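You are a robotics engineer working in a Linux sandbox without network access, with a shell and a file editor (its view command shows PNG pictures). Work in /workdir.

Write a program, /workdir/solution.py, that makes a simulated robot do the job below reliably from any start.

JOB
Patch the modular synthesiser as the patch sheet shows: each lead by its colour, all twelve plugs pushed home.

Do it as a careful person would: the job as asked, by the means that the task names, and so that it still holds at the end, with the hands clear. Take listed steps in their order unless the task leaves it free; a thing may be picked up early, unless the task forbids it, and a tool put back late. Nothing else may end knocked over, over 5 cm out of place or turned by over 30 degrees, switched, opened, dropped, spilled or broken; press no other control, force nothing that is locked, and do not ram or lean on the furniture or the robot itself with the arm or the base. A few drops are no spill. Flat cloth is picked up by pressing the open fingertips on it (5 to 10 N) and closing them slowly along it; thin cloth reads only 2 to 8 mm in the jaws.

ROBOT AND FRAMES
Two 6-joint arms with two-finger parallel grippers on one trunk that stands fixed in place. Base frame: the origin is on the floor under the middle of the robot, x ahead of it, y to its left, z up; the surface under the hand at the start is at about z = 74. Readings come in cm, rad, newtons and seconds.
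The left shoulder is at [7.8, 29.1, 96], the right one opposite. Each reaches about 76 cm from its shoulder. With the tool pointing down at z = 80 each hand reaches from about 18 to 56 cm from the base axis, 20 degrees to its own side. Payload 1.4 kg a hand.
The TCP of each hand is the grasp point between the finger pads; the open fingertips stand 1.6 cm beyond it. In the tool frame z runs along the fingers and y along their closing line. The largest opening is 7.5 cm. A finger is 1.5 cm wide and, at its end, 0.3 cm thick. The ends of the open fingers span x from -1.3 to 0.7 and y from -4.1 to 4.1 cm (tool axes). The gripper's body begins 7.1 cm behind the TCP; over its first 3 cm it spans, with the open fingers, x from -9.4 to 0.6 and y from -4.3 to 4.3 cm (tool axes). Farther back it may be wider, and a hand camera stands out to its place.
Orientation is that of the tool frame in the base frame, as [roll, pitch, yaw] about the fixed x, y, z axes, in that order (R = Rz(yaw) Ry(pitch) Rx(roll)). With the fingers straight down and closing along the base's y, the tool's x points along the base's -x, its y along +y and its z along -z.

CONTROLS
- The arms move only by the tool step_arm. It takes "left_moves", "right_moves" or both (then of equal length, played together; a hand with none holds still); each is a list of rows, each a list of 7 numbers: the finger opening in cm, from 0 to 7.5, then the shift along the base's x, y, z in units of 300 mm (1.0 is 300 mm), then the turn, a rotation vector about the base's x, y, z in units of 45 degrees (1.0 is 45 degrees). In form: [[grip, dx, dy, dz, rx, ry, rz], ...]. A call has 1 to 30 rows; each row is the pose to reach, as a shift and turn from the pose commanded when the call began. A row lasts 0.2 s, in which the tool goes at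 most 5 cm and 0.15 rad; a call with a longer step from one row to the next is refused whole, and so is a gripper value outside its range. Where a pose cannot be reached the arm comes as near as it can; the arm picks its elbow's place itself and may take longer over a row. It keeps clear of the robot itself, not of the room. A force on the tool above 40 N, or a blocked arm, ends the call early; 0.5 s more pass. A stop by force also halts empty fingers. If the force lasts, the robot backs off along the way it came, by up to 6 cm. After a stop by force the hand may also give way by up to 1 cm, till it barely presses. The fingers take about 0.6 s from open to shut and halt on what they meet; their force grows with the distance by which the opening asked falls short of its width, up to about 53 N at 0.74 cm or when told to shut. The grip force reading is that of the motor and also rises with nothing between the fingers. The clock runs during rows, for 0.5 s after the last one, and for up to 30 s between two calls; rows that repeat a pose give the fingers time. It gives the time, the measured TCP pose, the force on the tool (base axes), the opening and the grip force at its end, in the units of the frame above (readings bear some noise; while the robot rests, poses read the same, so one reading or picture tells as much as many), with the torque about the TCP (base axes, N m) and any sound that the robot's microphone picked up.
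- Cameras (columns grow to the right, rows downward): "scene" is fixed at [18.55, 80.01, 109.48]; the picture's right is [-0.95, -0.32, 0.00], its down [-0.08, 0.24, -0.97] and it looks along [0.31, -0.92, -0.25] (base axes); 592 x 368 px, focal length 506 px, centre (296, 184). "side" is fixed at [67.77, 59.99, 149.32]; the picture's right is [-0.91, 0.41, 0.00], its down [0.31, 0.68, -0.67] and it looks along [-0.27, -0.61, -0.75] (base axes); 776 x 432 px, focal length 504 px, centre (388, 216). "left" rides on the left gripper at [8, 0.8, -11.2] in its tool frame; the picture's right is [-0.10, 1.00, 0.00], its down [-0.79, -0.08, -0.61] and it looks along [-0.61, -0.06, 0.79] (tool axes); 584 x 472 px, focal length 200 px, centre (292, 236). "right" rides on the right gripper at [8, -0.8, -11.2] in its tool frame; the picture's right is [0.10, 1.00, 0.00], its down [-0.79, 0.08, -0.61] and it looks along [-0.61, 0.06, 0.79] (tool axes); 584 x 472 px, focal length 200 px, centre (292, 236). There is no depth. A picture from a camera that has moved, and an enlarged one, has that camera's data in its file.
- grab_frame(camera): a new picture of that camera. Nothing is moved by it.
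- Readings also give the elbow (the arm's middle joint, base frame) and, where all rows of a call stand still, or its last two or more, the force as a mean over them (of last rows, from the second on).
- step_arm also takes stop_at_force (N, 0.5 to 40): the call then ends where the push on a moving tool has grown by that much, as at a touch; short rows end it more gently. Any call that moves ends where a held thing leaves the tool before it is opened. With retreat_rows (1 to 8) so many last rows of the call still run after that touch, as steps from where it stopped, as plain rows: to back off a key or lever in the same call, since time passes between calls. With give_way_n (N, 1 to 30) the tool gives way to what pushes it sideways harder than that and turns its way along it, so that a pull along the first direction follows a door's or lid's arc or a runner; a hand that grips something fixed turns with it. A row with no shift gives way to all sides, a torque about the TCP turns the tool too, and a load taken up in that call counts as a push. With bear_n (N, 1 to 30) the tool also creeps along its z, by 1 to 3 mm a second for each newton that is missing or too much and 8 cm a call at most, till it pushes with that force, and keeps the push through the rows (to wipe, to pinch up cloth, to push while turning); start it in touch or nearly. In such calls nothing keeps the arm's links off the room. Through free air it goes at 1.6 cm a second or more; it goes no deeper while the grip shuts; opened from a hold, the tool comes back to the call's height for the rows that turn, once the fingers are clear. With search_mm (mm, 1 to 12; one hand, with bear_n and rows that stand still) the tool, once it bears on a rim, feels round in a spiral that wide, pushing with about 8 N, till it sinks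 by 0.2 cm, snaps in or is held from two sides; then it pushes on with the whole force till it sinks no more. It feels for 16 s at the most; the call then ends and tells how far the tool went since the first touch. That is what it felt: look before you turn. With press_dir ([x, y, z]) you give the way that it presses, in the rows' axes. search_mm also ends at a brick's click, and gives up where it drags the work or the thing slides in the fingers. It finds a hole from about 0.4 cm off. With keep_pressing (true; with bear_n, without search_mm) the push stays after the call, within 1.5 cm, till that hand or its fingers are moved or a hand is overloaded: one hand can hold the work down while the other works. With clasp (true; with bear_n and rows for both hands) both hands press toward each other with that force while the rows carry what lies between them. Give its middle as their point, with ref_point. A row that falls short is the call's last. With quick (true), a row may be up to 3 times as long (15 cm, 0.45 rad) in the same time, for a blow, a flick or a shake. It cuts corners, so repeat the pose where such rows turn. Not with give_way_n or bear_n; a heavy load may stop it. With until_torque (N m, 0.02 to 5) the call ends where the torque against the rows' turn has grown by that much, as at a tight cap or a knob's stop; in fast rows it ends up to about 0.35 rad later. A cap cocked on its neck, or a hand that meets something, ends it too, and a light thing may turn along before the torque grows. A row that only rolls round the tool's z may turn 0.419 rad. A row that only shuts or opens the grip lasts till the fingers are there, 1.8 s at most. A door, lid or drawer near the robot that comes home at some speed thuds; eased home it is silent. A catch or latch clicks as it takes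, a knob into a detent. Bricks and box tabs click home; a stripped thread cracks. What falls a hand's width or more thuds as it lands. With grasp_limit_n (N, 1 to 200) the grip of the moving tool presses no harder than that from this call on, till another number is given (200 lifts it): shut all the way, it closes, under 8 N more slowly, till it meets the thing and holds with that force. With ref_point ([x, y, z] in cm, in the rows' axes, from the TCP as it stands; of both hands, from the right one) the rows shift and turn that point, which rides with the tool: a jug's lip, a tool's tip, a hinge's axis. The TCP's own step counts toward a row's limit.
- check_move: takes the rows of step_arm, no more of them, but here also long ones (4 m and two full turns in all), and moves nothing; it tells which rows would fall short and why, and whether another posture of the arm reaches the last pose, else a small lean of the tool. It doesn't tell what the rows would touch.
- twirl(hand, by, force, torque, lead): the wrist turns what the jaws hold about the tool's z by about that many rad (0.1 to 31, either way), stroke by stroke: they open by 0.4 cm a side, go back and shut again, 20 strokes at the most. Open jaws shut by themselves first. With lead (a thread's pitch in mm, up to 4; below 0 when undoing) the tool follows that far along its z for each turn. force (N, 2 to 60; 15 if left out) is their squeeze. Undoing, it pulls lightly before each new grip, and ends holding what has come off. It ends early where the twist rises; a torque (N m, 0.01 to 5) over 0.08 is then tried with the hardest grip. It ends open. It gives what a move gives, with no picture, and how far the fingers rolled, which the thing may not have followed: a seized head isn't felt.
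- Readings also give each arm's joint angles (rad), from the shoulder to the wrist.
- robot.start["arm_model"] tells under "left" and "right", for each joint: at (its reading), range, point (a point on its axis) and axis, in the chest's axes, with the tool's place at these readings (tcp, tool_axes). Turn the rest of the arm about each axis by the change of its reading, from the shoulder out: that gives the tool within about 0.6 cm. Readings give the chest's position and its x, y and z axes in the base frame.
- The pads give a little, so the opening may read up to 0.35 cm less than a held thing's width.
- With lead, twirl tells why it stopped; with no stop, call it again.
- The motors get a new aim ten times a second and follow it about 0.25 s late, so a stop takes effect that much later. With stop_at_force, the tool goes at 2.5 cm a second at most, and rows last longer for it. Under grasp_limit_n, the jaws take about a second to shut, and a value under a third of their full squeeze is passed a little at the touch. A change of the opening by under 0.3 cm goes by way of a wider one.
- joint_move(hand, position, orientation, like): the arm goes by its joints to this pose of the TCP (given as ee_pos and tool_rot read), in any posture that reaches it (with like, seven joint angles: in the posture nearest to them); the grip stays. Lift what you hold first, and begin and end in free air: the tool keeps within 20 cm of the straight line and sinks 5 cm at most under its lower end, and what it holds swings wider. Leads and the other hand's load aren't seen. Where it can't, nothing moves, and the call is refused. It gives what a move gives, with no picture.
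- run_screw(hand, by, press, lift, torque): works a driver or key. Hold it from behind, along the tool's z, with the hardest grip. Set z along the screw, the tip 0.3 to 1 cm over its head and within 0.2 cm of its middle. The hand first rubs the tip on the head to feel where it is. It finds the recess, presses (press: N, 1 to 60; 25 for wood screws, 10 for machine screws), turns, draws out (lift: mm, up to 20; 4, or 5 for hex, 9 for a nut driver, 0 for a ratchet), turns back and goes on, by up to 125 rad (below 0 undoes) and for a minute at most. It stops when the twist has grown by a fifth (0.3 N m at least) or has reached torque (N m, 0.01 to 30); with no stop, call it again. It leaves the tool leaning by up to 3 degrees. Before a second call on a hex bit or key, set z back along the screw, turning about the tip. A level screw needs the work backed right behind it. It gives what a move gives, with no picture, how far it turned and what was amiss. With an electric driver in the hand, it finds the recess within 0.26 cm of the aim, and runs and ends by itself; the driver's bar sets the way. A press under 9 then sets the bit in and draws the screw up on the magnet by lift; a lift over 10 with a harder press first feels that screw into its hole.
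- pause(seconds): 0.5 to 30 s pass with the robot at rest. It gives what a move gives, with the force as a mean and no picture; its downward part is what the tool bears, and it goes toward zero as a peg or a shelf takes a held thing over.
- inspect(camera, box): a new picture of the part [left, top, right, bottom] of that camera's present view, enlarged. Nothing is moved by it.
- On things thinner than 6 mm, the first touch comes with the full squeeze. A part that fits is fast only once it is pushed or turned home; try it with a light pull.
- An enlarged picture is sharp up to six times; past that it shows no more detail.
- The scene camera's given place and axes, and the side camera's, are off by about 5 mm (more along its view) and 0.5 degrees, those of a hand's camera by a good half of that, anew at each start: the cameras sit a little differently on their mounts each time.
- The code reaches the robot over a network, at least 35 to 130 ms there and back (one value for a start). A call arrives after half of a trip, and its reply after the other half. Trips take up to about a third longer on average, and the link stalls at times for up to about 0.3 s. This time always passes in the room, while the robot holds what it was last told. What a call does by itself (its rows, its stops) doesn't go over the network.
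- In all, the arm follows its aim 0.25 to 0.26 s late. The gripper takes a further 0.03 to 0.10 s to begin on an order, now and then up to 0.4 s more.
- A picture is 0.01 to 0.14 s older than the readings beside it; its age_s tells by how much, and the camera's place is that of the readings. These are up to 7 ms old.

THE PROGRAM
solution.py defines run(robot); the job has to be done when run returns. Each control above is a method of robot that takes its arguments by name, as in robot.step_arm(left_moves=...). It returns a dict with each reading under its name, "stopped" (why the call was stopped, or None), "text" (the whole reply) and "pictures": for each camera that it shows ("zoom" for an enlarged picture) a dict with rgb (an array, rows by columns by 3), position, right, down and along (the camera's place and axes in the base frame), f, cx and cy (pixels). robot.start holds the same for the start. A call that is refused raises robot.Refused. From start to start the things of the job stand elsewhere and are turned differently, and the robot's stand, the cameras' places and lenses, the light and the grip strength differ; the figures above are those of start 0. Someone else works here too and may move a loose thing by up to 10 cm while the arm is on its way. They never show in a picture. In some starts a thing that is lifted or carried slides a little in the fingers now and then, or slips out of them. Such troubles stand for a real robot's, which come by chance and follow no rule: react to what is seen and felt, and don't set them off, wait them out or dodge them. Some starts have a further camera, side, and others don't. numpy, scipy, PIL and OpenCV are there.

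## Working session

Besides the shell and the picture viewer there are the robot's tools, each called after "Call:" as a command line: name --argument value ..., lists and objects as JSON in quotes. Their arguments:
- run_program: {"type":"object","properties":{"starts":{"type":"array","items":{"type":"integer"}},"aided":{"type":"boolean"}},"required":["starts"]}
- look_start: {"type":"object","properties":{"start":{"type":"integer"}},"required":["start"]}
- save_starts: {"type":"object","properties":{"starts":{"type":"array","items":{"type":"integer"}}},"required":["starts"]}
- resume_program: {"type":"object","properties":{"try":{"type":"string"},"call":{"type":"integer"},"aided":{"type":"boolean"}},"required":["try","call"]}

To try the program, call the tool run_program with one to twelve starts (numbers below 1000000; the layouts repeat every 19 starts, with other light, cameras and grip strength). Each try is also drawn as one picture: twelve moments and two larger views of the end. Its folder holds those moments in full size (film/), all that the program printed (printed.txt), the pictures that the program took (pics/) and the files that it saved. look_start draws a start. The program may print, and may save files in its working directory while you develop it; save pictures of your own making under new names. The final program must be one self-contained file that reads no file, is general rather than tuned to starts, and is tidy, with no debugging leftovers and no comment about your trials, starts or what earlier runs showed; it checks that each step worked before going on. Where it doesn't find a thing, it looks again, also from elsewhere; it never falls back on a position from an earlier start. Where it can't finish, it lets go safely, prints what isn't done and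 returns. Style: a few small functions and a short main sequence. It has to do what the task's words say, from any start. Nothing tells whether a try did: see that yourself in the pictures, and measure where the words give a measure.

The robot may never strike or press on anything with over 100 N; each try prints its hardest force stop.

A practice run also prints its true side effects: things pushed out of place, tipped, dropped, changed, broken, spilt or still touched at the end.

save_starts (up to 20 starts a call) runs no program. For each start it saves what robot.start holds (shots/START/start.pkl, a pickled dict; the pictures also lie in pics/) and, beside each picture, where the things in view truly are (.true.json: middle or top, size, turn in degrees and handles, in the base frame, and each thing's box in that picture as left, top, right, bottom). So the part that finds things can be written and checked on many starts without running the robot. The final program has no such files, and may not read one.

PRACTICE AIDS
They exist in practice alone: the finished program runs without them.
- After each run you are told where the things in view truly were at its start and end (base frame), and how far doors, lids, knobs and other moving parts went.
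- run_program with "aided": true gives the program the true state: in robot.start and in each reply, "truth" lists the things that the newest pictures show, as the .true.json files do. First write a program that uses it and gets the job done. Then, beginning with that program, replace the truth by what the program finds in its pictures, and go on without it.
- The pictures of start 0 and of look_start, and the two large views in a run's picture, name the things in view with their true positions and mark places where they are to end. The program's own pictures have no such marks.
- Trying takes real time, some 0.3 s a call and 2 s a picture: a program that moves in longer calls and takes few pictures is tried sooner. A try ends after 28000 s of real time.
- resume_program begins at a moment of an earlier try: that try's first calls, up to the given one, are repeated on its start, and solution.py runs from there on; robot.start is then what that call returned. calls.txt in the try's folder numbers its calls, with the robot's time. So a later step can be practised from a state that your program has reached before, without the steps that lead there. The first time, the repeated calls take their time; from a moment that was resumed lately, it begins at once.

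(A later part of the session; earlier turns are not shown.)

```bash
cd /workdir; cat src/d_plan.py src/e_find.py
```

```text
# ---------------------------------------------------------------- planning

ARCH = 11.0  # how high a plugged lead stands over the panel


def room_distance(rig, points, stand=18.0, spare=None):
    """How far points are from the table, the synth and its plugs (but the one in `spare`), and the things around."""
    points = np.float32(points)
    boxes = [CASE, ((3.2, -20.5, -9), (5, 20.5, 1.6)), ((-14, -36, -9), (11, -27, -2.5))]
    boxes += [(JACKS[jack] - 0.65, JACKS[jack] + [0.65, 0.65, 4.0]) for jack in rig.seated if jack != spare]
    in_base = np.float32(rig.synth.outer(points.reshape(-1, 3))).reshape(points.shape)
    in_base[..., 1] = abs(in_base[..., 1])
    return np.min([points[..., 2] - TABLE, 0.94 * (stand - points[..., 0]) + 0.34 * (points[..., 2] - TABLE),
                   box_distance(in_base, (-20, -1, 76), (17.5, 45.5, 86)), box_distance(in_base, (-2, 23, 76), (14, 37, 125)),
                   *(box_distance(points, *box) for box in boxes)], 0)


def clearances(arm, tools, opening=OPEN, **room):
    """How far each sphere of the gripper is from the room, at each pose."""
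    spheres = gripper_spheres(arm.hand, opening)
    return room_distance(arm.rig, tools.outer(spheres[:, :3]), **room) - spheres[:, 3]


def brushing(arm, tools):
    """How deep the gripper is among the plugged leads' arches, at each pose. The camera may hook one and counts most."""
    spheres = gripper_spheres(arm.hand, OPEN)
    spheres = np.vstack([spheres[-3:] + [0, 0, 0, 1], spheres[-4::-3]])
    weights = np.r_[0.5, 0.5, 0.5, np.full(len(spheres) - 3, 1 / len(spheres))]
    points, depth = np.float32(tools.outer(spheres[:, :3])), np.zeros(tools.p.shape[:-1])
    for colour in LEADS:
        ends = np.array([JACKS[jack] for jack in arm.rig.jacks_of(colour)])
        if len(ends) == 2:
            inside = spheres[:, 3] - box_distance(points, ends.min(0) - [2, 2, 0], ends.max(0) + [2, 2, ARCH])
            depth += np.clip(inside, 0, 2) @ weights
    return depth


def plan_way(arm, goal, tether=None, stand=18.0):
    """Joint angles that lead to a tool pose, clear of the room; a tether (place, length) keeps the fingertips near."""
    start, end = arm.joints(), limited(arm.joints_for(goal))
    offsets = np.vstack([grid([0, -5], [0], [0, 3, 7, 12, 18]), [-10, 0, 3]])
    first, last = (limited(arm.joints_for(pose.shifted(offsets)), np.minimum(EASY_LOW, q), np.maximum(EASY_HIGH, q))
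                   for pose, q in ((arm.pose(), start), (goal, end)))
    ways = np.array([[start, a, b, end] for a in first for b in last])
    along = np.concatenate([np.linspace(ways[:, k], ways[:, k + 1], count, axis=1) for k, count in enumerate((4, 12, 4))], 1)
    tools = arm.pose(along.reshape(-1, 6))
    tools = Pose(tools.p.reshape(len(ways), -1, 3), tools.R.reshape(len(ways), -1, 3, 3))
    costs = norm(np.diff(tools.p, axis=1)).sum(1) / 25 + 1.5 * brushing(arm, tools).sum(1)
    if tether:
        costs += 2 * np.maximum(norm(tools.p - tether[0]).max(1) - tether[1], 0)
    best = np.inf, None
    for k in np.argsort(costs):
        if costs[k] < best[0]:
            room = clearances(arm, tools[k], arm.opening, stand=stand).min(1)
            wanted = np.minimum(np.minimum(room[0] + 0.4 * norm(tools.p[k] - tools.p[k, 0]), 3.5),
                                room[-1] + 0.4 * norm(tools.p[k] - tools.p[k, -1]))
            best = min(best, (costs[k] + 3 * np.maximum(wanted - room, 0).max(), k))
    note('way', 'cost %.1f (%.1f)' % (best[0], costs[best[1]]), offsets[best[1] // len(offsets)], offsets[best[1] % len(offsets)])  # DEV
    return ways[best[1], 1:]


def within_reach(arm, tool, shift):
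    """The tool pose shifted by as much of `shift` as the arm can reach, but by a third of it at least."""
    tools = tool.shifted(np.outer(np.linspace(1, 1 / 3, 9), shift))
    return tools[np.argmax(np.minimum(joint_margin(arm.joints_for(tools)), -0.02))]


def tipped_to_reach(arm, tool):
    """Joint angles for a tool pose that is tipped forward as far as the arm needs to reach it."""
    side = heading(arm.joints_for(tool)[0] + np.pi / 2) @ arm.rig.synth.R
    q = arm.joints_for(tool.twisted(np.outer(np.arange(0, -1.8, -0.1), np.r_[side, 0, 0, 0])))
    margin = np.minimum(q - EASY_LOW, EASY_HIGH - q)[:, :4].min(1)
    return limited(q[np.argmax(np.minimum(margin, 0.03))], EASY_LOW, EASY_HIGH)


def dangling(arm, tool):
    """Joint angles near a tool pose, at which the held lead hangs down where it would from that pose."""
    bend, aim = arm.grip.held.outer(-8 * Z[None]), tool
    for _ in range(2):
        aim = aim.shifted((tool.outer(bend) - arm.pose(tipped_to_reach(arm, aim)).outer(bend))[0] * [1, 1, 0])
    return tipped_to_reach(arm, aim)


def share_in_view(arm, tools, points):
    """How many of the points the camera shows from each tool pose, past the gripper and the case, from 0 to 1."""
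    cameras = arm.camera(tools)
    pixels = arm.lens.pixels(points, cameras)
    sight = cameras.p[:, None] - points
    at_panel_height = points + sight * np.clip(-points[:, 2:] / np.maximum(sight[..., 2:], 0.1), 0, 1)
    past_case = (points[:, 2] > 0) | (box_distance(at_panel_height, *CASE) > 0.2)
    return (arm.lens.shows(pixels, 25) & (sample(arm.blind(), pixels) == 0) & past_case).mean(1)


def plan_view(arm, targets, eye):
    """A tool pose from which the camera, about at `eye`, sees most of the targets past the gripper; and its merit."""
    rng, count = arm.rig.random, 5000
    q = rng.uniform(JOINT_LOW, JOINT_HIGH, (count, 6))
    toward = arm.rig.synth.outer(eye[None])[0] - SHOULDERS[arm.hand]
    q[:, :5] = q[:, :5] * [0, 0, 0, 0.65, 0.6] + [np.arctan2(toward[1], toward[0]), 0.5, 1.5, 0.5, 0]
    R = arm.rig.synth.R.T @ arm_chain(arm.hand, q)[2].R
    eyes = eye + rng.normal(0, [3, 5, 3], (count, 3))
    tools = Pose(eyes - R @ arm.mount.p, R)
    q = arm.joints_for(tools)
    tools, q, eyes = (values[joint_margin(q) > 0.05] for values in (tools, q, eyes))
    if not len(q):
        return None, -np.inf
    panel = np.minimum(share_in_view(arm, tools, np.array(list(JACKS.values())) + 0.1 * Z), 0.5)
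    merit = 10 * share_in_view(arm, tools, targets) + 4 * panel - norm(eyes - eye) / 8 - 0.4 * abs(q - arm.joints()).max(1)
    best = np.argsort(-merit)[:60]
    merit = merit[best] + np.minimum(clearances(arm, tools[best]).min(1) - 6, 0) - 5 * brushing(arm, tools[best])
    return tools[best[np.argmax(merit)]], merit.max()


@dataclass
class Grip:
    """A way to take a plug: its pose in the shut jaws, the tool's pose, the way back, the jaws' width open and shut."""
    arm: Arm
    plug: Pose
    held: Pose
    tool: Pose
    back: np.ndarray
    opening: float
    width: float
    merit: float


def held_plug(angle, depth, part=BODY):
    """A plug in the tool frame, at `angle` from the fingers toward the camera, their tips `depth` past its axis."""
    pin = np.stack([np.sin(angle), 0 * angle, np.cos(angle)], -1)
    side = np.cross(Y, pin)
    sunk = np.sign(angle) * (depth - 0.575 * abs(np.cos(angle)))
    return Pose(FINGERTIP - part[0] * pin + sunk[..., None] * side, np.stack([side, Y + 0 * pin, pin], -1))


def jaw_opening(part, skew):
    """How far the jaws open for a part of a plug that lies askew between them."""
    return (part[1] + PLAY + np.sin(abs(skew))) / np.cos(skew)


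def spun(plug, rolls):
    return plug @ Pose(np.zeros((len(rolls), 3)), turn(np.outer(rolls, Z)))


def stand_behind(plug):
    """Where the patch sheet's stand may begin."""
    return max(18.0, plug.p[0] + 2.5)


def best_grip(arm, plug, angles, skew, bonus, part=BODY, spare=None):
    """The best grip on a part of a plug, or None.

    It is sought over the roll about the plug, the plug's angle in the jaws (in the range `angles`, each worth
    bonus(angle)), the jaws' skew to the plug, the fingertips' depth, and a shift aside that keeps a finger off a wall.
    """
    rng, room = arm.rig.random, dict(spare=spare, stand=stand_behind(plug))
    low, high = np.array([[-4, 4], angles, [-skew, skew], [0.1 if skew else 0.25, 0.75], [-0.4, 0.4]]).T
    level = unit(np.cross(Z, plug.R[:, 2]))

    def grips(options):
        roll, angle, skews, depth, aside = options.T
        held, swivel = held_plug(angle, depth, part), turn(np.outer(skews, X))
        middle = (part[0] - 1.4 * np.maximum(abs(skews[:, None]) - 0.5, 0)) * Z
        lying = spun(plug, roll).shifted(np.outer(aside, level)) @ Pose(middle - part[0] * swivel[..., 2], swivel)
        tools = lying @ held.inverse()
        return held, tools, unit(lying.R[..., 0] * np.sign(angle)[:, None] - tools.R[..., 2] + 0.5 * Z)

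    def merits(options):
        _, tools, back = grips(options)
        _, angle, skews, depth, aside = options.T
        q, rise = arm.joints_for(tools), tools.shifted(2.5 * back)
        margin = np.minimum(joint_margin(q), joint_margin(arm.joints_for(rise)) + 0.05)
        gaps = clearances(arm, tools, jaw_opening(part, np.median(abs(skews))), **room)
        fault = (np.maximum(-gaps.min(1), 0) + 5 * np.maximum(-margin, 0)
                 + np.maximum(1.5 - room_distance(arm.rig, plug.p + 4 * back, **room), 0))
        tilt = tools.R[:, 2, 1]
        off_middle = abs(aside - 0.8 * tilt * (tools.R[..., 1] @ level))
        return (bonus(angle) + 4 * np.minimum(margin, 0.2) + np.interp(gaps[:, TIPS:].min(1), (0, 0.3, 0.7), (-1.5, 0.4, 1.4))
                + 4 * np.minimum(depth, 0.6) + 0.5 * depth - 1.5 * abs(skews) - 1.5 * off_middle - 10 * fault
                - abs(tilt) - 12 * abs(tilt) ** 3 - 2 * brushing(arm, tools) - 0.1 * abs(q - arm.joints()).max(1)), fault

    options = rng.uniform(low, high, (12000 if skew else 3000, 5))
    reach = joint_margin(joint_angles(arm.hand, arm.rig.synth @ grips(options)[1]))
    options = options[(reach > -0.06) & (bonus(options[:, 1]) > -9)][:500]
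    if not len(options):
        return None
    for size in (0.2, 0.12, 0.07, 0.04, 0.02):
        best = options[np.argsort(-merits(options)[0])[:8]]
        nearby = best[rng.integers(len(best), size=130)] + size * rng.normal(0, [0.7, 0.8, 1, 1.2, 2], (130, 5))
        options = np.clip(np.vstack([best, nearby]), low, high)
    merit, fault = merits(options)
    k = np.argmax(merit)
    held, tool, back = (value[k] for value in grips(options))
    grip = Grip(arm, plug, held, tool, back, jaw_opening(part, options[k, 2]), part[1], merit[k])
    grip.text = ('NECK ' if part is NECK else 'PIN ' if part is PIN else '') + '%s phi%d tilt%d skew%d e%.2f aside%.2f gap%.2f fault%.2f m%.1f' % (arm.hand[0], np.degrees(options[k, 1]), np.degrees(np.arcsin(tool.R[2, 1])), np.degrees(options[k, 2]), options[k, 3], options[k, 4], clearances(arm, tool[None], grip.opening, **room)[0, TIPS:].min(), fault[k], merit[k])  # DEV
    return grip if fault[k] < (0.45 if skew else 0.05) else None


def close_view(grip):
    """A tool pose a little short of a grip, from which the camera shows most of the plug; and how much that is."""
    arm, side = grip.arm, unit(np.cross(Z, grip.plug.R[:, 2]))
    shifts = grid([5, 3.5, 2.5], [0, 2, 4], [0, -1.5, -3], [0, -1.5, 1.5])
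    tools = grip.tool.shifted(shifts @ np.stack([grip.back, Z, *grip.tool.R.T[:2]]))
    outline = grip.plug.p + grid([-2.2, -1.2, -0.2, 0.6, 1.3], [-0.5, 0.5]) @ np.stack([grip.plug.R[:, 2], side])
    gaps = clearances(arm, tools, grip.opening, stand=stand_behind(grip.plug)).min(1)
    shown, margin = share_in_view(arm, tools, outline), joint_margin(arm.joints_for(tools))
    best = np.argmax(6 * shown - 0.25 * norm(shifts - shifts[0]) + 3 * np.minimum(gaps, 1.5) + 20 * np.minimum(margin, 0.01))
    return tools[best], shown[best]


def panel_view(arm):
    """A raised tool pose, in much the present posture, from which the camera shows the panel."""
    q = arm.joints() + grid([-0.15, 0, 0.15], [-0.1, -0.2, -0.3, -0.45], [0, 0.2, 0.4], [-0.15, 0, 0.2], [0], [0])
    tools = arm.pose(limited(q, EASY_LOW, EASY_HIGH))
    panel = share_in_view(arm, tools, np.array(list(JACKS.values())) + 0.1 * Z)
    merit = (10 * np.minimum(panel, 0.5) + np.minimum(clearances(arm, tools).min(1), 3) - 2 * brushing(arm, tools)
             + 0.3 * np.minimum(arm.camera(tools).p[:, 2], 10) - 2 * norm(q - arm.joints()))
    note('panelview', (q - arm.joints())[np.argmax(merit)], panel[np.argmax(merit)], arm.camera(tools).p[np.argmax(merit)])  # DEV
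    return tools[np.argmax(merit)]


def best_seat(arm, held, jack):
    """The best of a held plug's poses when it is home in a jack, and its merit."""
    plugs = spun(home_pose(jack), np.radians(np.arange(0, 360, 6)))
    tools = plugs @ held.inverse()
    ahead = unit(tools.R[..., 2] * [1, 1, 0])
    plugs, tools, ahead = (values[ahead[:, 0] > 0] for values in (plugs, tools, ahead))
    margin = np.min([joint_margin(arm.joints_for(tools.shifted(by))) for by in (0 * Z, 6 * Z, -4 * ahead)]
                    + [joint_margin(arm.pushing_aim(tools, 18)) + 0.1], 0)
    gap = clearances(arm, tools, spare=jack)[:, TIPS:].min(1)
    merit = 4 * np.minimum(margin, 0.2) + 2 * np.minimum(gap - 0.9, 0) - 2 * brushing(arm, tools) + 0.8 * ahead[:, 0]
    merit[(margin < 0.01) | (gap < 0.1)] = -10
    return plugs[np.argmax(merit)], merit.max()


def inserting_grips(arm, plugs, jack, spare=None):
    """For each plug, the best grip with which the arm can both take it and push it into the jack, or None."""
    angles = np.radians([25, 40, 50, 57, 63, 68])
    worth = np.array([best_seat(arm, held_plug(angle, 0.55), jack)[1] for angle in angles])
    worth = np.where(worth > -10, worth - 3 * (angles - np.radians(48)) ** 2, -200)
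    return [best_grip(arm, plug, angles[[0, -1]], 0, lambda angle: np.interp(angle, angles, worth), spare=spare)
            for plug in plugs]


def carrying_grips(arm, plug):
    """The best grips on a plug's body, on its neck and on its pin, each if there is one."""
    grips = (best_grip(arm, plug, (-2.6, 2.6), 0.9, lambda angle: -20.0 * (abs(angle) < 0.4)),
             best_grip(arm, plug, (-1.6, 2.4), 0.5, lambda angle: -20.0 * (abs(angle) < 0.4) - 0.8, NECK),
             best_grip(arm, plug, (2.0, 2.6), 0.4, lambda angle: 0 * angle - 1.8, PIN))
    return [grip for grip in grips if grip]


def gap_to_leads(rig, points, colours, most):
    """How far points are from where the loose leads of these colours lie, but `most` at most."""
    lying = np.vstack([np.zeros((0, 3))] + [rig.lying[colour] for colour in colours if not rig.jacks_of(colour)])
    return norm(points[..., None, :2] - lying[:, :2]).min(-1, initial=most)


def elbow_room(rig, plugs, colour):
    """How far plugs of a lead lie from the other leads, as far as it matters to the jaws."""
    others = [other for other in LEADS if other != colour]
    return gap_to_leads(rig, plugs.outer(np.outer([-1, 0.7], Z)), others, 2.2).min(-1)


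def ease(arm, tools):
    """The merit of tool poses: within reach, and clear of the room and the plugged leads."""
    margin, gap = joint_margin(arm.joints_for(tools)), clearances(arm, tools)[:, TIPS:].min(1)
    return (np.interp(margin, (-0.11, -0.1, 0, 0.2), (-40, -2.5, 0, 0.8)) + 6 * np.minimum(gap - 0.5, 0)
            - 2 * brushing(arm, tools))


def places_by_jack(jack, length):
    """Places on the table and headings for a lead's second plug, drawn out from the first one's jack; their merits."""
    reach, yaw, bend = grid(length - np.array([7, 9, 11]), np.radians(np.arange(100, 261, 5)), np.arange(-2, 3) * 0.35).T
    places = JACKS[jack] + reach[:, None] * heading(yaw)
    merit = np.interp(places[:, 0], (-26, -18.5, -10, -9), (-20, 0, -1.5, -20))
    return places, heading(yaw + bend), merit + 0.3 * (reach - length + 7) - 1.5 * abs(bend)


def places_in_lane(rig, colour):
    """The same for a loose lead. It is to lie along the synth's front, inside those that are plugged in before it."""
    (_, length, *jacks), rank = LEADS[colour], list(LEADS).index(colour)
    x, y, yaw = grid(np.arange(-18, -9), np.arange(-23, 24, 2), np.radians(np.r_[-98:-81:4, 82:99:4])).T
    places = np.stack([x, y, 0 * x], 1)
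    cables = places[:, None] - np.linspace(0, length + 8, 7)[:, None] * heading(yaw)[:, None]
    aside = cables[..., 1].mean(1) - np.mean([JACKS[jack][1] for jack in jacks])
    merit = (gap_to_leads(rig, cables, list(LEADS)[:rank], 2).mean(1) - 0.1 * abs(aside) - 0.1 * abs(x + 16 - rank)
             - 0.5 * abs(cables[:, -1, 0] + 13 - 0.75 * rank) - np.maximum(abs(cables[:, -1, 1]) - 23, 0))
    return places, heading(yaw), merit - 2


def best_place(grip, colour):
    """Where to lay a held plug, clear of other leads, so that it can be taken again for inserting; and the merit."""
    arm, rig = grip.arm, grip.arm.rig
    jacks = rig.jacks_of(colour)
    places, pins, merit = places_by_jack(jacks[0], LEADS[colour][1]) if jacks else places_in_lane(rig, colour)
    places[:, 2] = TABLE + PLUG_RADIUS
    plugs = Pose(places, np.stack([Z + 0 * pins, np.cross(pins, Z), pins], -1))
    laid = plugs @ Pose(0 * Z, turn(np.pi * Z * (grip.held.R[0, 2] < 0)))
    merit += 1.3 * elbow_room(rig, plugs, colour) - np.maximum(abs(places[:, 1]) - 23, 0)
    some = np.argsort(40 * (joint_margin(arm.joints_for(laid @ grip.held.inverse())) < -0.1) - merit)[:200]
    regrips = [Pose(0 * Z, turn(roll * Z)) @ held_plug(angle, 0.5).inverse() for angle, roll in grid([1, 1.18], [-0.2, 0, 0.2])]
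    again = [ease(other, plugs[some] @ regrip) - (other is not arm) for other in rig.arms for regrip in regrips]
    merit = merit[some] + ease(arm, laid[some] @ grip.held.inverse()) + np.max(again, 0)
    merit += rig.random.normal(0, 0.3 * rig.carries, len(merit))
    note('place', plugs.p[some[np.argmax(merit)]], pins[some[np.argmax(merit)]], '%.1f' % merit.max())  # DEV
    return laid[some[np.argmax(merit)]], merit.max()


# ---------------------------------------------------------------- finding things

PARKED = np.array([0.6, -0.4, 1.2, 1.0, 0, 0])


def find_synth(rig):
    """Find the synth with a fixed camera, or check that it still stands where it was found."""
    if rig.busy:
        park(rig.busy)
    for camera in (name for name in ("scene", "side") if name in rig.robot.start["pictures"]):
        view = Picture.of(rig.robot.grab_frame(camera=camera)["pictures"][camera])
        for rough in chain([rig.synth] if rig.synth else [], likely_synth_poses(view)):
            seen = replace(view, pose=rough.inverse() @ view.pose)
            picture = rig.photograph(camera, seen, 0 * Z, 15)
            found = locate_camera(picture, placement_doubt(picture))
            if found:
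                seen.pose = seen.pose.twisted(found[0])
                seen.white = grey_tint(seen)
                synth = view.pose @ seen.pose.inverse()
                synth = flat_pose(*synth.p[:2], np.arctan2(synth.R[1, 0], synth.R[0, 0]))
                if not rig.synth or norm(synth.outer(20 * Y[None]) - rig.synth.outer(20 * Y[None]))[0] + norm(synth.p - rig.synth.p) > 1:
                    rig.synth = synth
                    note('SYNTH', synth.p, np.degrees(rotvec(synth.R)[2]))  # DEV
                rig.fixed = camera, seen
                return True
    return False


def go(arm, goal, **limits):
    """Bring an arm's tool to a pose in free air, after parking the other arm."""
    rig = arm.rig
    if rig.busy not in (None, arm):
        park(rig.busy)
    rig.busy = arm
    arm.follow(plan_way(arm, goal, **limits), hold=2)


def park(arm):
    q = PARKED * [1 if arm.hand == "left" else -1, 1, 1, 1, 1, 1]
    arm.follow(plan_way(arm, arm.pose(q)) if arm is arm.rig.busy else [q])
    arm.rig.busy = None


def survey(rig, targets, eye, arms):
    """Look at the targets from about `eye` with one of the arms; gives that arm and its picture."""
    for attempt in range(4):
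        if attempt == 2:
            find_synth(rig)
        for arm in arms:
            arm.opening = OPEN
        views = [(arm, *plan_view(arm, targets, eye)) for arm in arms]
        arm, tool, merit = max(views, key=lambda view: view[2] + 2 * (view[0] is rig.busy))
        note('survey', arm.hand, eye, ['%.1f' % v[2] for v in views], arm.camera(tool).p if tool else None)  # DEV
        if tool:
            go(arm, tool)
            picture, located = arm.look()
            if located:
                return arm, picture
        eye = eye * [0.8, 0.7, 1]
    raise Trouble("the hand's camera doesn't show the panel")


def fit_from_side(rig, colour, plug, covariance):
    """A plug's pose, improved by the fixed camera if that shows its front end."""
    camera, view = rig.fixed
    if view.shows(view.pixels(plug.p[None]), 10)[0]:
        fit = fit_plug(rig.photograph(camera, view, plug.p, 3), colour, plug, covariance)
        if fit.shows(6):
            return fit.plug
    return plug


def locate_plug(arm, colour, rough, seen_before=False):
    """The pose of a loose plug that the hand's camera shows near a rough pose, or None."""
    picture, doubt = arm.zoom(rough.p, 4), np.sqrt(0.02 + arm.camera_doubt()[5, 5])
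    for guesses in (guess_plugs(picture, colour)[:2], [rough]):
        fits = [fit_loose_plug(picture, colour, guess, doubt, rough if seen_before else None) for guess in guesses]
        plugs = [fit.plug for fit in fits if fit.shows(17) and stands_out(picture, colour, fit.plug)]
        if plugs:
            plug = min(plugs, key=lambda plug: norm(plug.p - rough.p))
            return plug.shifted(max(TABLE + PLUG_RADIUS - plug.p[2], 0) * Z)
    return None


def note_leads(rig, picture):
    """Remember where the leads lie on the table before the synth."""
    for colour in LEADS:
        rays = picture.rays(np.argwhere(colour_mask(picture, colour, strict=True) > 0.5)[:, ::-1] + 0.5)
        points = picture.pose.p + rays * (TABLE + 0.3 - picture.pose.p[2]) / np.minimum(rays[:, 2:], -1e-3)
        points = points[box_distance(points, (-23, -26, -9), (-6.3, 26, 0)) < 0]
        rig.lying[colour] = np.unique(np.round(points / 0.7), axis=0) * 0.7
    note('lying', {c: len(p) for c, p in rig.lying.items()}); dump(dict(kind='lying', lying=dict(rig.lying), clock=rig.state['clock']))  # DEV


def lies_behind(rig, colour, plugs):
    return not rig.jacks_of(colour) and any(plug.p[0] > 2 for plug in plugs)


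def find_loose_plugs(rig, colour):
    """Look before the synth and behind it, from ever other places, for the loose plugs of a lead."""
    plugged = rig.jacks_of(colour)
    for attempt in range(6):
        behind = attempt % 2 and (attempt > 1 or not plugged)
        targets = grid([10.5, 14, 18] if behind else np.arange(-23, 2, 3), np.arange(-24, 25, 4), [TABLE + 1])
        targets[box_distance(targets, *CASE) < 0, 2] = 1
        for jack in plugged:
            targets = targets[norm(targets - JACKS[jack]) < LEADS[colour][1] + 4]
        eye = np.array([2 if behind else -16, targets[:, 1].mean(), 26]) + rig.random.normal(0, [2, 5, 1]) * min(rig.failures + attempt // 2, 2)
        arm, picture = survey(rig, targets, eye, rig.arms)
        if not behind:
            note_leads(rig, picture)
        guesses = [guess for guess in guess_plugs(picture, colour) if not any(
            norm(np.cross(JACKS[jack] + 1.5 * Z - guess.p, unit(guess.p - picture.pose.p))) < 1.6 for jack in plugged)]
        plugs = []
        for guess in guesses[:4]:
            plug = len(plugs) + len(plugged) < 2 and locate_plug(arm, colour, guess)
            if plug and all(norm(plug.p - place) > 2 for place in [p.p for p in plugs] + [JACKS[jack] + Z for jack in plugged]):
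                plugs.append(plug)
                report(rig, colour, 'found', plug)  # DEV
        if plugs and (attempt or not lies_behind(rig, colour, plugs)):
            return plugs
    raise Trouble(f"no loose {colour} plug is in view")


def height_in_jack(picture, jack, colour):
    """How far a picture shows the plug in a jack to stand above home, or None."""
    fit = fit_plug(picture, colour, home_pose(jack).shifted(0.2 * Z), np.diag([0.03, 0.03, 0.03, 0.08, 0.08, 0.35]) ** 2)
    return fit.plug.p[2] - FACE if fit.shows(12) else None


def plug_heights(rig):
    """How far each plugged plug stands above home; None for one that no view shows in its jack."""
    heights = dict.fromkeys(rig.seated)
    for attempt in range(6):
        doubtful = [jack for jack, height in heights.items() if height is None or (attempt < 3 and height > LOOSE)]
        if not doubtful:
            break
        targets = np.array([JACKS[jack] + Z for jack in doubtful])
        first = targets[rig.random.integers(len(targets))]
        eye = np.array([-20, (first if attempt else targets.mean(0))[1], 17]) + rig.random.normal(0, [2, 4, 2]) * min(attempt, 2)
        arm, _ = survey(rig, targets, eye, rig.arms)
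        while doubtful:
            middle = np.array([-1.5, JACKS[doubtful[0]][1], 1])
            picture = arm.zoom(middle, 6.5)
            for jack in [jack for jack in doubtful if abs(JACKS[jack][1] - middle[1]) < 5.5]:
                doubtful.remove(jack)
                seen = [h for h in (heights[jack], height_in_jack(picture, jack, rig.seated[jack])) if h is not None]
                heights[jack] = min(seen, default=None)
        note('heights', {j: h and round(float(h), 2) for j, h in heights.items()})  # DEV
    return heights
```

```bash
cd /workdir; cat src/f_work.py src/dev.py; cat dev/b.sh dev/ed.py
```

```text
# ---------------------------------------------------------------- handling plugs

def choose_grip(rig, colour, plugs, jacks):
    """The best grip on one of the plugs, and which of the jacks it goes to; none if it is first laid down elsewhere."""
    def worth(grip, jack=None):
        if jack:
            detour = norm(grip.plug.p - JACKS[jack]) - min(norm(plug.p - JACKS[jack]) for plug in plugs)
            crossed = grip.plug.R[1, 2] * (JACKS[jack][1] - np.mean([JACKS[other][1] for other in jacks])) < 0
            cost = 0.12 * detour + 1.5 * crossed
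        else:
            cost = 2.1 + rig.carries - 0.3 * min(best_place(grip, colour)[1], 1)
        cost += 1.5 * max(1.4 - elbow_room(rig, grip.plug, colour), 0) + 6 * max(0.9 - close_view(grip)[1], 0)
        return grip.merit - cost + 1.2 * (grip.arm is rig.busy) + rig.random.normal(0, 0.6 * rig.failures)

    choices = [(worth(grip, jack), grip, jack) for arm in rig.arms for jack in jacks
               for grip in inserting_grips(arm, plugs, jack) if grip]
    if max((merit for merit, _, _ in choices), default=0) < 3.8 or rig.failures > 1:
        choices += [(worth(grip), grip, None) for arm in rig.arms for plug in plugs for grip in carrying_grips(arm, plug)]
    for merit, grip, jack in sorted(choices, key=lambda c: -c[0])[:3]: note('  choice %.1f' % merit, grip.text, jack, grip.plug.p)  # DEV
    if not choices:
        raise Trouble(f"the {colour} plug can't be gripped where it lies")
    return max(choices, key=lambda choice: choice[0])[1:]


def approach(grip):
    """Stop short of a plug with the jaws open, and learn the arm's errors there, or near there, from the panel."""
    arm = grip.arm
    if not arm.looks:
        survey(arm.rig, np.array(list(JACKS.values())) + Z, np.array([-14, grip.plug.p[1] / 2, 24]), [arm])
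    arm.opening = grip.opening
    near, stand = close_view(grip)[0], stand_behind(grip.plug)
    note('closeview', close_view(grip)[1])  # DEV
    go(arm, near, stand=stand)
    if not arm.look()[1]:
        go(arm, panel_view(arm), stand=stand)
        arm.look()
        go(arm, near, stand=stand)


def take(grip, plug):
    """Close the jaws on a plug, whose pose may differ a little from the grip's. Tips that go low rest on the ground."""
    arm = grip.arm
    tool = aligned(grip.plug, plug) @ grip.plug.inverse() @ grip.tool
    tips = tool.outer(gripper_spheres(arm.hand, grip.opening)[:TIPS, :3])
    arm.settle(tool.shifted(1.5 * grip.back), 0.25, 3)
    if (tips[:, 2] - ground_under(tips)).min() < 0.15:
        way = arm.joints_for(tool.shifted(np.outer([1.2, 0.9, 0.6, 0.3, 0, 0, 0, 0], grip.back)))
        push = np.outer([0, 0, 0, 0, 0.3, 0.65, 1, 1], arm.pushing_aim(tool, 3) - arm.joints_for(tool))
        arm.play(arm.leading(limited(way)) + push)
        note('settle', 'P', (tool.outer(FINGERTIP[None]) - arm.pose().outer(FINGERTIP[None]))[0], np.degrees(arm.pose().twist_to(tool)[:3]))  # DEV
    else:
        arm.settle(tool, 0.2, 2)
    width = arm.set_opening(0)
    note('width', width, (tool.outer(FINGERTIP[None]) - arm.pose().outer(FINGERTIP[None]))[0])  # DEV
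    watch(arm.rig, plug.p, 7, 'took')  # DEV
    arm.grip = grip
    if not grip.width - 0.27 < width < BODY[1] + 0.27:
        release(arm, 4 * grip.back)
        raise Trouble("the jaws didn't close on the plug alone")


def release(arm, away):
    arm.set_opening(OPEN)
    arm.grip = None
    arm.move(within_reach(arm, arm.pose(), away))


def pick_up(rig, colour, plugs, jacks):
    """Lift one of a lead's loose plugs; gives the grip and the jack, as choose_grip does."""
    for leeway in (1, 1.7, 2.4):
        grip, jack = choose_grip(rig, colour, plugs, jacks)
        approach(grip)
        plug = locate_plug(grip.arm, colour, grip.plug, seen_before=True)
        if not plug:
            break
        report(rig, colour, 'close', plug)  # DEV
        if norm(plug.p - grip.plug.p) < 1 + 0.8 * leeway and norm(plug.R[:, 2] - grip.plug.R[:, 2]) < 0.17 * leeway:
            take(grip, plug)
            grip.arm.move(within_reach(grip.arm, grip.arm.pose(), 4 * grip.back))
            return grip, jack
        plugs = [plug]
    raise Trouble(f"the {colour} plug isn't where it was seen")


def trail(arm, length, goal, pin):
    """Lift a whole lead clear of the synth, set its end down, and draw it out along `pin` toward the tool pose `goal`."""
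    here, top = arm.pose(), length + 15
    rise = np.array([min(here.p[0], 12), here.p[1], top]) - here.p
    way = [here.shifted(share * rise) for share in (0.25, 0.5, 1)]
    way += [goal.shifted(height * Z - share * (length + 3) * pin)
            for share, height in ((1, top - goal.p[2]), (1, length + 2), (0.45, 0.8 * length), (0.1, 0.35 * length))]
    way = [tipped_to_reach(arm, tool) for tool in way[:3]] + [dangling(arm, tool) for tool in way[3:]]
    arm.follow(way[:4], speed=3, hold=10)
    watch(arm.rig, arm.pose().p - 15 * Z, 25, 'hang')  # DEV
    arm.follow(way[4:], speed=2.5)
    watch(arm.rig, goal.p - 10 * pin, 25, 'trail')  # DEV


def tether(rig, colour):
    """For a lead with one plug in: the place and the length within which its other plug must stay."""
    return next(((JACKS[jack] + 3 * Z, LEADS[colour][1] - 2) for jack in rig.jacks_of(colour)), None)


def lay_down(grip, colour):
    """Lay the held plug where it can be taken again for inserting."""
    arm, limit, (place, merit) = grip.arm, tether(grip.arm.rig, colour), best_place(grip, colour)
    if merit < -15:
        raise Trouble(f"there is no place to lay the {colour} plug")
    tool = place @ grip.held.inverse()
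    if not limit:
        trail(arm, LEADS[colour][1], tool, place.R[:, 2])
    go(arm, within_reach(arm, tool, 2.5 * Z), tether=limit)
    arm.settle(tool.shifted(0.1 * Z), 0.2, 2)
    release(arm, 5 * Z)
    watch(arm.rig, place.p, 20, 'laid')  # DEV


def hover_over(grip, colour, jack):
    """Carry the held plug over a jack and see how it sits in the jaws; gives its pose when home."""
    arm, rig = grip.arm, grip.arm.rig
    home = best_seat(arm, grip.held, jack)[0]
    for height in (4, 8, 6):
        tool = home @ grip.held.inverse()
        go(arm, tool.shifted(max(4.5, height - arm.camera(tool).p[2]) * Z), tether=tether(rig, colour))
        if arm.look()[1]:
            break
    else:
        raise Trouble(f"{jack} isn't in view")
    plug = arm.pose() @ grip.held
    covariance = held_spread(arm.pose(), plug)
    fit = fit_plug(arm.zoom(plug.p, 2.8), colour, plug, covariance, BESIDE_JAWS)
    if fit.shows(6):
        grip.held, covariance = arm.pose().inverse() @ fit.plug, 2 * fit.covariance + spread(0.01, 0.05)
    report(rig, colour, 'in hand' if fit.shows(6) else 'NOT SEEN in hand', fit.plug)  # DEV
    arm.move(aligned(fit.plug, home).shifted(2.5 * Z) @ grip.held.inverse())
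    plug = fit_from_side(rig, colour, arm.pose() @ grip.held, covariance)
    report(rig, colour, 'from side', plug)  # DEV
    grip.held = arm.pose().inverse() @ plug
    note('held phi %.0f' % np.degrees(np.arctan2(grip.held.R[0, 2], grip.held.R[2, 2])), grip.held.inner(FINGERTIP[None])[0])  # DEV
    if abs(arm.width() - grip.width) > 0.3:
        raise Trouble(f"the {colour} plug has slipped in the jaws")
    return leaned(grip, aligned(plug, home), jack)


def leaned(grip, home, jack):
    """A held plug's pose in a jack, leaned about its tip as far as is needed to keep the hand off the table."""
    angles, tip = np.linspace(-0.28, 0.28, 15), Pose(TIP, np.eye(3))
    leans = Pose(0 * Z, turn(np.outer(angles, grip.held.R[1])))
    homes = home @ tip @ leans @ tip.inverse()
    gaps = clearances(grip.arm, homes @ grip.held.inverse(), spare=jack)[:, TIPS:].min(1)
    best = np.argmax(np.minimum(gaps, 0.5) - abs(angles))
    note('lean %.0f gap %.2f (%.2f)' % (np.degrees(angles[best]), gaps[best], gaps[7]))  # DEV
    if gaps[best] < -0.1:
        raise Trouble("the plug has turned in the jaws")
    return homes[best]


def pin_offset(arm, home):
    """Where the held plug's tip is, from its place when the plug is at `home`."""
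    return ((arm.pose() @ arm.grip.held).outer(TIP[None]) - home.outer(TIP[None]))[0]


def enter(arm, home):
    """Rub the held plug's pin in a zigzag over the jack in which it is to be at `home`; tells whether it went in."""
    tool, bias = home @ arm.grip.held.inverse(), np.zeros(3)
    ahead = unit(tool.R[:, 2] * [1, 1, 0])
    zigzag = (np.outer(np.linspace(-0.45, 0.63, 19), ahead)
              + np.outer(0.8 * np.sin(np.arange(19) * np.pi / 3), np.cross(Z, ahead)))
    way = np.vstack([zigzag[0] + 1.55 * Z, zigzag[0] + 1.35 * Z, zigzag + 1.3 * Z])
    push = np.outer(np.minimum(np.arange(len(way)) / 2, 1), arm.pushing_aim(tool, 3) - arm.joints_for(tool))
    F = np.stack([ahead, np.cross(Z, ahead), Z])  # DEV
    for k in range(3):
        if k:
            arm.move(tool.shifted(bias + zigzag[0] + 2.5 * Z))
        arm.settle(tool.shifted(bias + zigzag[0] + 1.8 * Z), 0.2, 2)
        arm.play(arm.leading(arm.joints_for(tool.shifted(bias + way))) + push)
        rubbed = pin_offset(arm, home)
        arm.steer([arm.pushing_aim(replace(tool, p=arm.pose().p - 0.2 * Z), 9)], 1.5, 1)
        note('  CYCLE', k, F @ rubbed, F @ pin_offset(arm, home))  # DEV
        if pin_offset(arm, home)[2] < 0.72:
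            return True
        bias += 0.6 * (0.45 * ahead - rubbed) * [1, 1, 0]
    return False


def push_home(arm, tool, force):
    """Push the held plug down its jack; tells whether it snapped in."""
    snaps = arm.rig.snaps
    tool = replace(tool, p=np.r_[arm.pose().p[:2], tool.p[2] + 0.25])
    arm.steer([arm.pushing_aim(tool, force)], speed=3, hold=2)
    note('  pushed', arm.pose().p - tool.p + 0.25 * Z, arm.rig.state[arm.hand + '_ft_force'], arm.rig.snaps - snaps)  # DEV
    arm.steer([arm.pushing_aim(replace(tool, p=arm.pose().p), 1)])
    return arm.rig.snaps > snaps


def leave_plug(arm):
    release(arm, -6 * unit(arm.pose().R[:, 2] * [1, 1, 0.7]))


def insert(grip, colour, jack):
    """Put the held plug into a jack and let go of it."""
    arm, rig = grip.arm, grip.arm.rig
    snaps = rig.snaps
    for _ in range(2):
        home = hover_over(grip, colour, jack)
        tool = home @ grip.held.inverse()
        if enter(arm, home):
            rig.seated[jack] = colour
            push_home(arm, tool, 20)
            leave_plug(arm)
            watch(rig, JACKS[jack] + [-4, 0, 2], 14, 'left')  # DEV
            report(rig, colour, 'SEATED ' + jack, home)  # DEV
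            if rig.snaps == snaps:
                press_again(rig, jack, 0.5)
            return
        arm.move(tool.shifted(4 * Z))
    raise Trouble(f"the {colour} plug doesn't enter {jack}")


def press_again(rig, jack, height):
    """Take hold of a plug that stands `height` above home in its jack, and push it home."""
    plug = home_pose(jack).shifted(height * Z)
    grips = [grip for arm in rig.arms for grip in inserting_grips(arm, [plug], jack, spare=jack) if grip]
    if not grips:
        raise Trouble(f"the plug in {jack} can't be reached")
    grip = max(grips, key=lambda grip: grip.merit + 1.2 * (grip.arm is rig.busy))
    note('AGAIN', jack, grip.text)  # DEV
    approach(grip)
    take(grip, plug)
    grip.arm.grip = None
    push_home(grip.arm, grip.arm.pose().shifted(-height * Z), 28)
    leave_plug(grip.arm)


# ---------------------------------------------------------------- the job

def fetch(rig, colour):
    """Bring a lead to the synth's front if it lies behind; tells whether it was there already."""
    plugs = find_loose_plugs(rig, colour)
    if lies_behind(rig, colour, plugs):
        lay_down(pick_up(rig, colour, plugs, [])[0], colour)
    return not lies_behind(rig, colour, plugs)


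def plug_in(rig, colour):
    """Plug in one more end of a lead, or lay it where that can be done; tells whether both ends are in."""
    plugs = find_loose_plugs(rig, colour)
    free = [jack for jack in LEADS[colour][2:] if jack not in rig.seated]
    grip, jack = pick_up(rig, colour, plugs, [] if lies_behind(rig, colour, plugs) else free)
    if jack:
        insert(grip, colour, jack)
    else:
        lay_down(grip, colour)
    rig.carries = 0 if jack else rig.carries + 1
    return len(rig.jacks_of(colour)) == 2


def let_go(rig, colour):
    """After trouble: lay down what is held and open the jaws; after more, see that the synth is where it was."""
    arm = rig.busy
    if arm and arm.grip and arm.width() > 0.2:
        with suppress(Trouble, rig.robot.Refused):
            lay_down(arm.grip, colour)
    if arm and arm.opening < OPEN:
        with suppress(Trouble, rig.robot.Refused):
            release(arm, 3 * Z - 3 * arm.pose().R[:, 2])
    if rig.failures == 2:
        with suppress(Trouble, rig.robot.Refused):
            find_synth(rig)


def attempt(step, rig, colour, *arguments):
    """What a step gives, or None if it ran into trouble."""
    try:
        result = step(rig, *arguments)
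        rig.failures = 0
        return result
    except (Trouble, rig.robot.Refused) as trouble:
        print(f"{colour}: {trouble}")
        watch(rig, np.array([-6, 0, 0]), 25, 'trouble')  # DEV
        rig.failures += 1
        let_go(rig, colour)
        return None


def persist(step, rig, colour):
    """Repeat a step on a lead till it is done, but give up after four failures in a row."""
    for _ in range(8):
        note('=====', step.__name__, colour, len(rig.jacks_of(colour)))  # DEV
        if attempt(step, rig, colour, colour) or rig.failures > 3:
            break
    rig.failures = rig.carries = 0


def gather(rig):
    """Bring all leads to the front while no plugged lead stands in the way."""
    for colour in LEADS:
        if len(rig.lying[colour]) < 20:
            persist(fetch, rig, colour)


def patch(rig):
    for colour in LEADS:
        if len(rig.jacks_of(colour)) < 2:
            persist(plug_in, rig, colour)


def check(rig):
    """Look at every plug, and press on those that stand high; gives the jacks that were not in order."""
    faulty = [jack for _, _, *jacks in LEADS.values() for jack in jacks if jack not in rig.seated]
    for jack, height in plug_heights(rig).items():
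        if height is None:
            del rig.seated[jack]
        elif height > LOOSE:
            attempt(press_again, rig, rig.seated[jack], jack, height)
        else:
            continue
        faulty.append(jack)
    return faulty


def run(robot):
    rig = Rig(robot)
    RIG.append(rig)  # DEV
    for arm in rig.arms:
        park(arm)
    if not any(find_synth(rig) for _ in range(3)):
        return print("Nothing is patched: the synthesiser isn't in view.")
    gather(rig)
    faulty = list(JACKS)
    for _ in range(ROUNDS):
        patch(rig)
        with suppress(Trouble, robot.Refused):
            faulty = check(rig)
        if not faulty:
            break
    if rig.busy:
        park(rig.busy)
    print("Not sure to be home: " + ", ".join(faulty) if faulty else "All twelve plugs are home.")

import pickle, time as _time
np.set_printoptions(precision=2, suppress=True, linewidth=190)
import time; SWING = 1; LOG = [0]; RIG = []; TRUTH = {}; WATCH = True; LIMIT = 2000; T0 = _time.time()
def note(*a):
    with open('notes.txt', 'a') as f: _print('%6.1f' % (RIG[0].state['clock'] if RIG else 0), *a, file=f)
_print = print
def print(*a):
    note('PRINT', *a); _print('%.0f' % (RIG[0].state['clock'] if RIG else 0), *a, flush=True)
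def dump(d):
    with open('log.pkl', 'ab') as f: pickle.dump(d, f)
def tapped(reply):
    TRUTH['now'] = reply.get('truth') or []
    if 'heard' in reply: note('HEARD in picture', reply['heard'])
    return reply
def keep(cam, picture):
    if not RIG: return
    rig = RIG[0]; n = LOG[0]; LOG[0] += 1
    d = dict(kind='pic', n=n, cam=cam, tag=TRUTH.pop('tag', ''), rgb=cv2.imencode('.png', picture.rgb)[1], p=picture.pose.p, R=picture.pose.R, f=picture.f, centre=picture.centre, white=picture.white, truth=TRUTH.get('now'), clock=rig.state['clock'], seated=dict(rig.seated))
    for arm in rig.arms:
        if arm.hand == cam or (arm is rig.busy and cam not in HANDS):
            if rig.synth: d.update(hand=arm.hand, tool=(arm.pose().p, arm.pose().R), read=(arm.reading().p, arm.reading().R), opening=arm.opening, errors=arm.errors.copy(), doubt=arm.doubt.copy())
    if rig.synth: d.update(synth=(rig.synth.p, rig.synth.R))
    dump(d); note('pic', n, cam, d['tag'], 'real %d' % (_time.time() - T0))
def relog(picture, tag):
    if RIG: dump(dict(kind='re', n=LOG[0] - 1, tag=tag, p=picture.pose.p, R=picture.pose.R, white=picture.white))
    if tag == 'UNLOCATED': note(tag)
def fitlog(picture, colour, guess, prior, fit):
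    plug = fit.plug
    if RIG: dump(dict(kind='fit', n=LOG[0] - 1, f=picture.f, colour=colour, guess=(guess.p, guess.R), prior=prior, plug=(plug.p, plug.R), cov=fit.covariance, ok=fit.fitting > .4))
    note('  fit' if prior is not None else '  best', colour, '%.1f %.1f' % (fit.fitting[:6].sum(), fit.fitting.sum()), plug.p, plug.R[:, 2])
def watch(rig, at, radius, tag=''):
    if not WATCH or not rig.fixed: return
    TRUTH['tag'] = tag
    cam, v = rig.fixed
    if 'side' in rig.robot.start['pictures'] and radius > 5:
        cam = 'side'; v = Picture.of(rig.robot.start['pictures'][cam]); v.pose = rig.synth.inverse() @ v.pose
    rig.photograph(cam, v, np.array(at, float), radius)
def report(rig, colour, tag, plug):
    T = [(rig.synth.inner(np.array([t['centre']]))[0], t.get('tilt')) for t in TRUTH.get('now') or [] if t['name'] == colour + ' plug']
    t = min(T, key=lambda t: norm(t[0] - plug.p), default=None)
    note(tag, colour, plug.p, plug.R[:, 2], *(('| err', plug.p - t[0], 'tilt %.0f/%s' % (np.degrees(np.arccos(min(1, abs(plug.R[2, 2])))), t[1])) if t else ()))
def played(arm, n):
    s = arm.rig.state
    if s['clock'] > LIMIT: raise SystemExit
    if s['stopped']: note('STOP', s['stopped'][:150])
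    if 'heard' in s: note('HEARD', s['heard'])
    off = (arm.aim - arm.joints()) / SLACK
    if abs(off).max() > 2.5: note('  lag', off.round(1), s[arm.hand + '_ft_force'])
    dump(dict(kind='move', clock=s['clock'], hand=arm.hand, n=n, aim=arm.aim, q=arm.joints(), F=s[arm.hand + '_ft_force'], width=arm.width(), text=s['text'][:300] if s['stopped'] else ''))
#!/bin/bash
# build an experiment: library + dev helpers + experiment
cd /workdir; cat src/[a-y]_*.py src/dev.py "$@" > solution.py; python3 -m py_compile solution.py
def edit(path, *pairs):
    path='/workdir/src/'+path if '/' not in path else path
    s=open(path).read()
    for a,b in pairs:
        if isinstance(a,tuple):
            i=s.index(a[0]); j=s.index(a[1],i+1) if a[1] else len(s); s=s[:i]+b+s[j:]
        else:
            assert a in s,(path,a); s=s.replace(a,b)
    open(path,'w').write(s)
```

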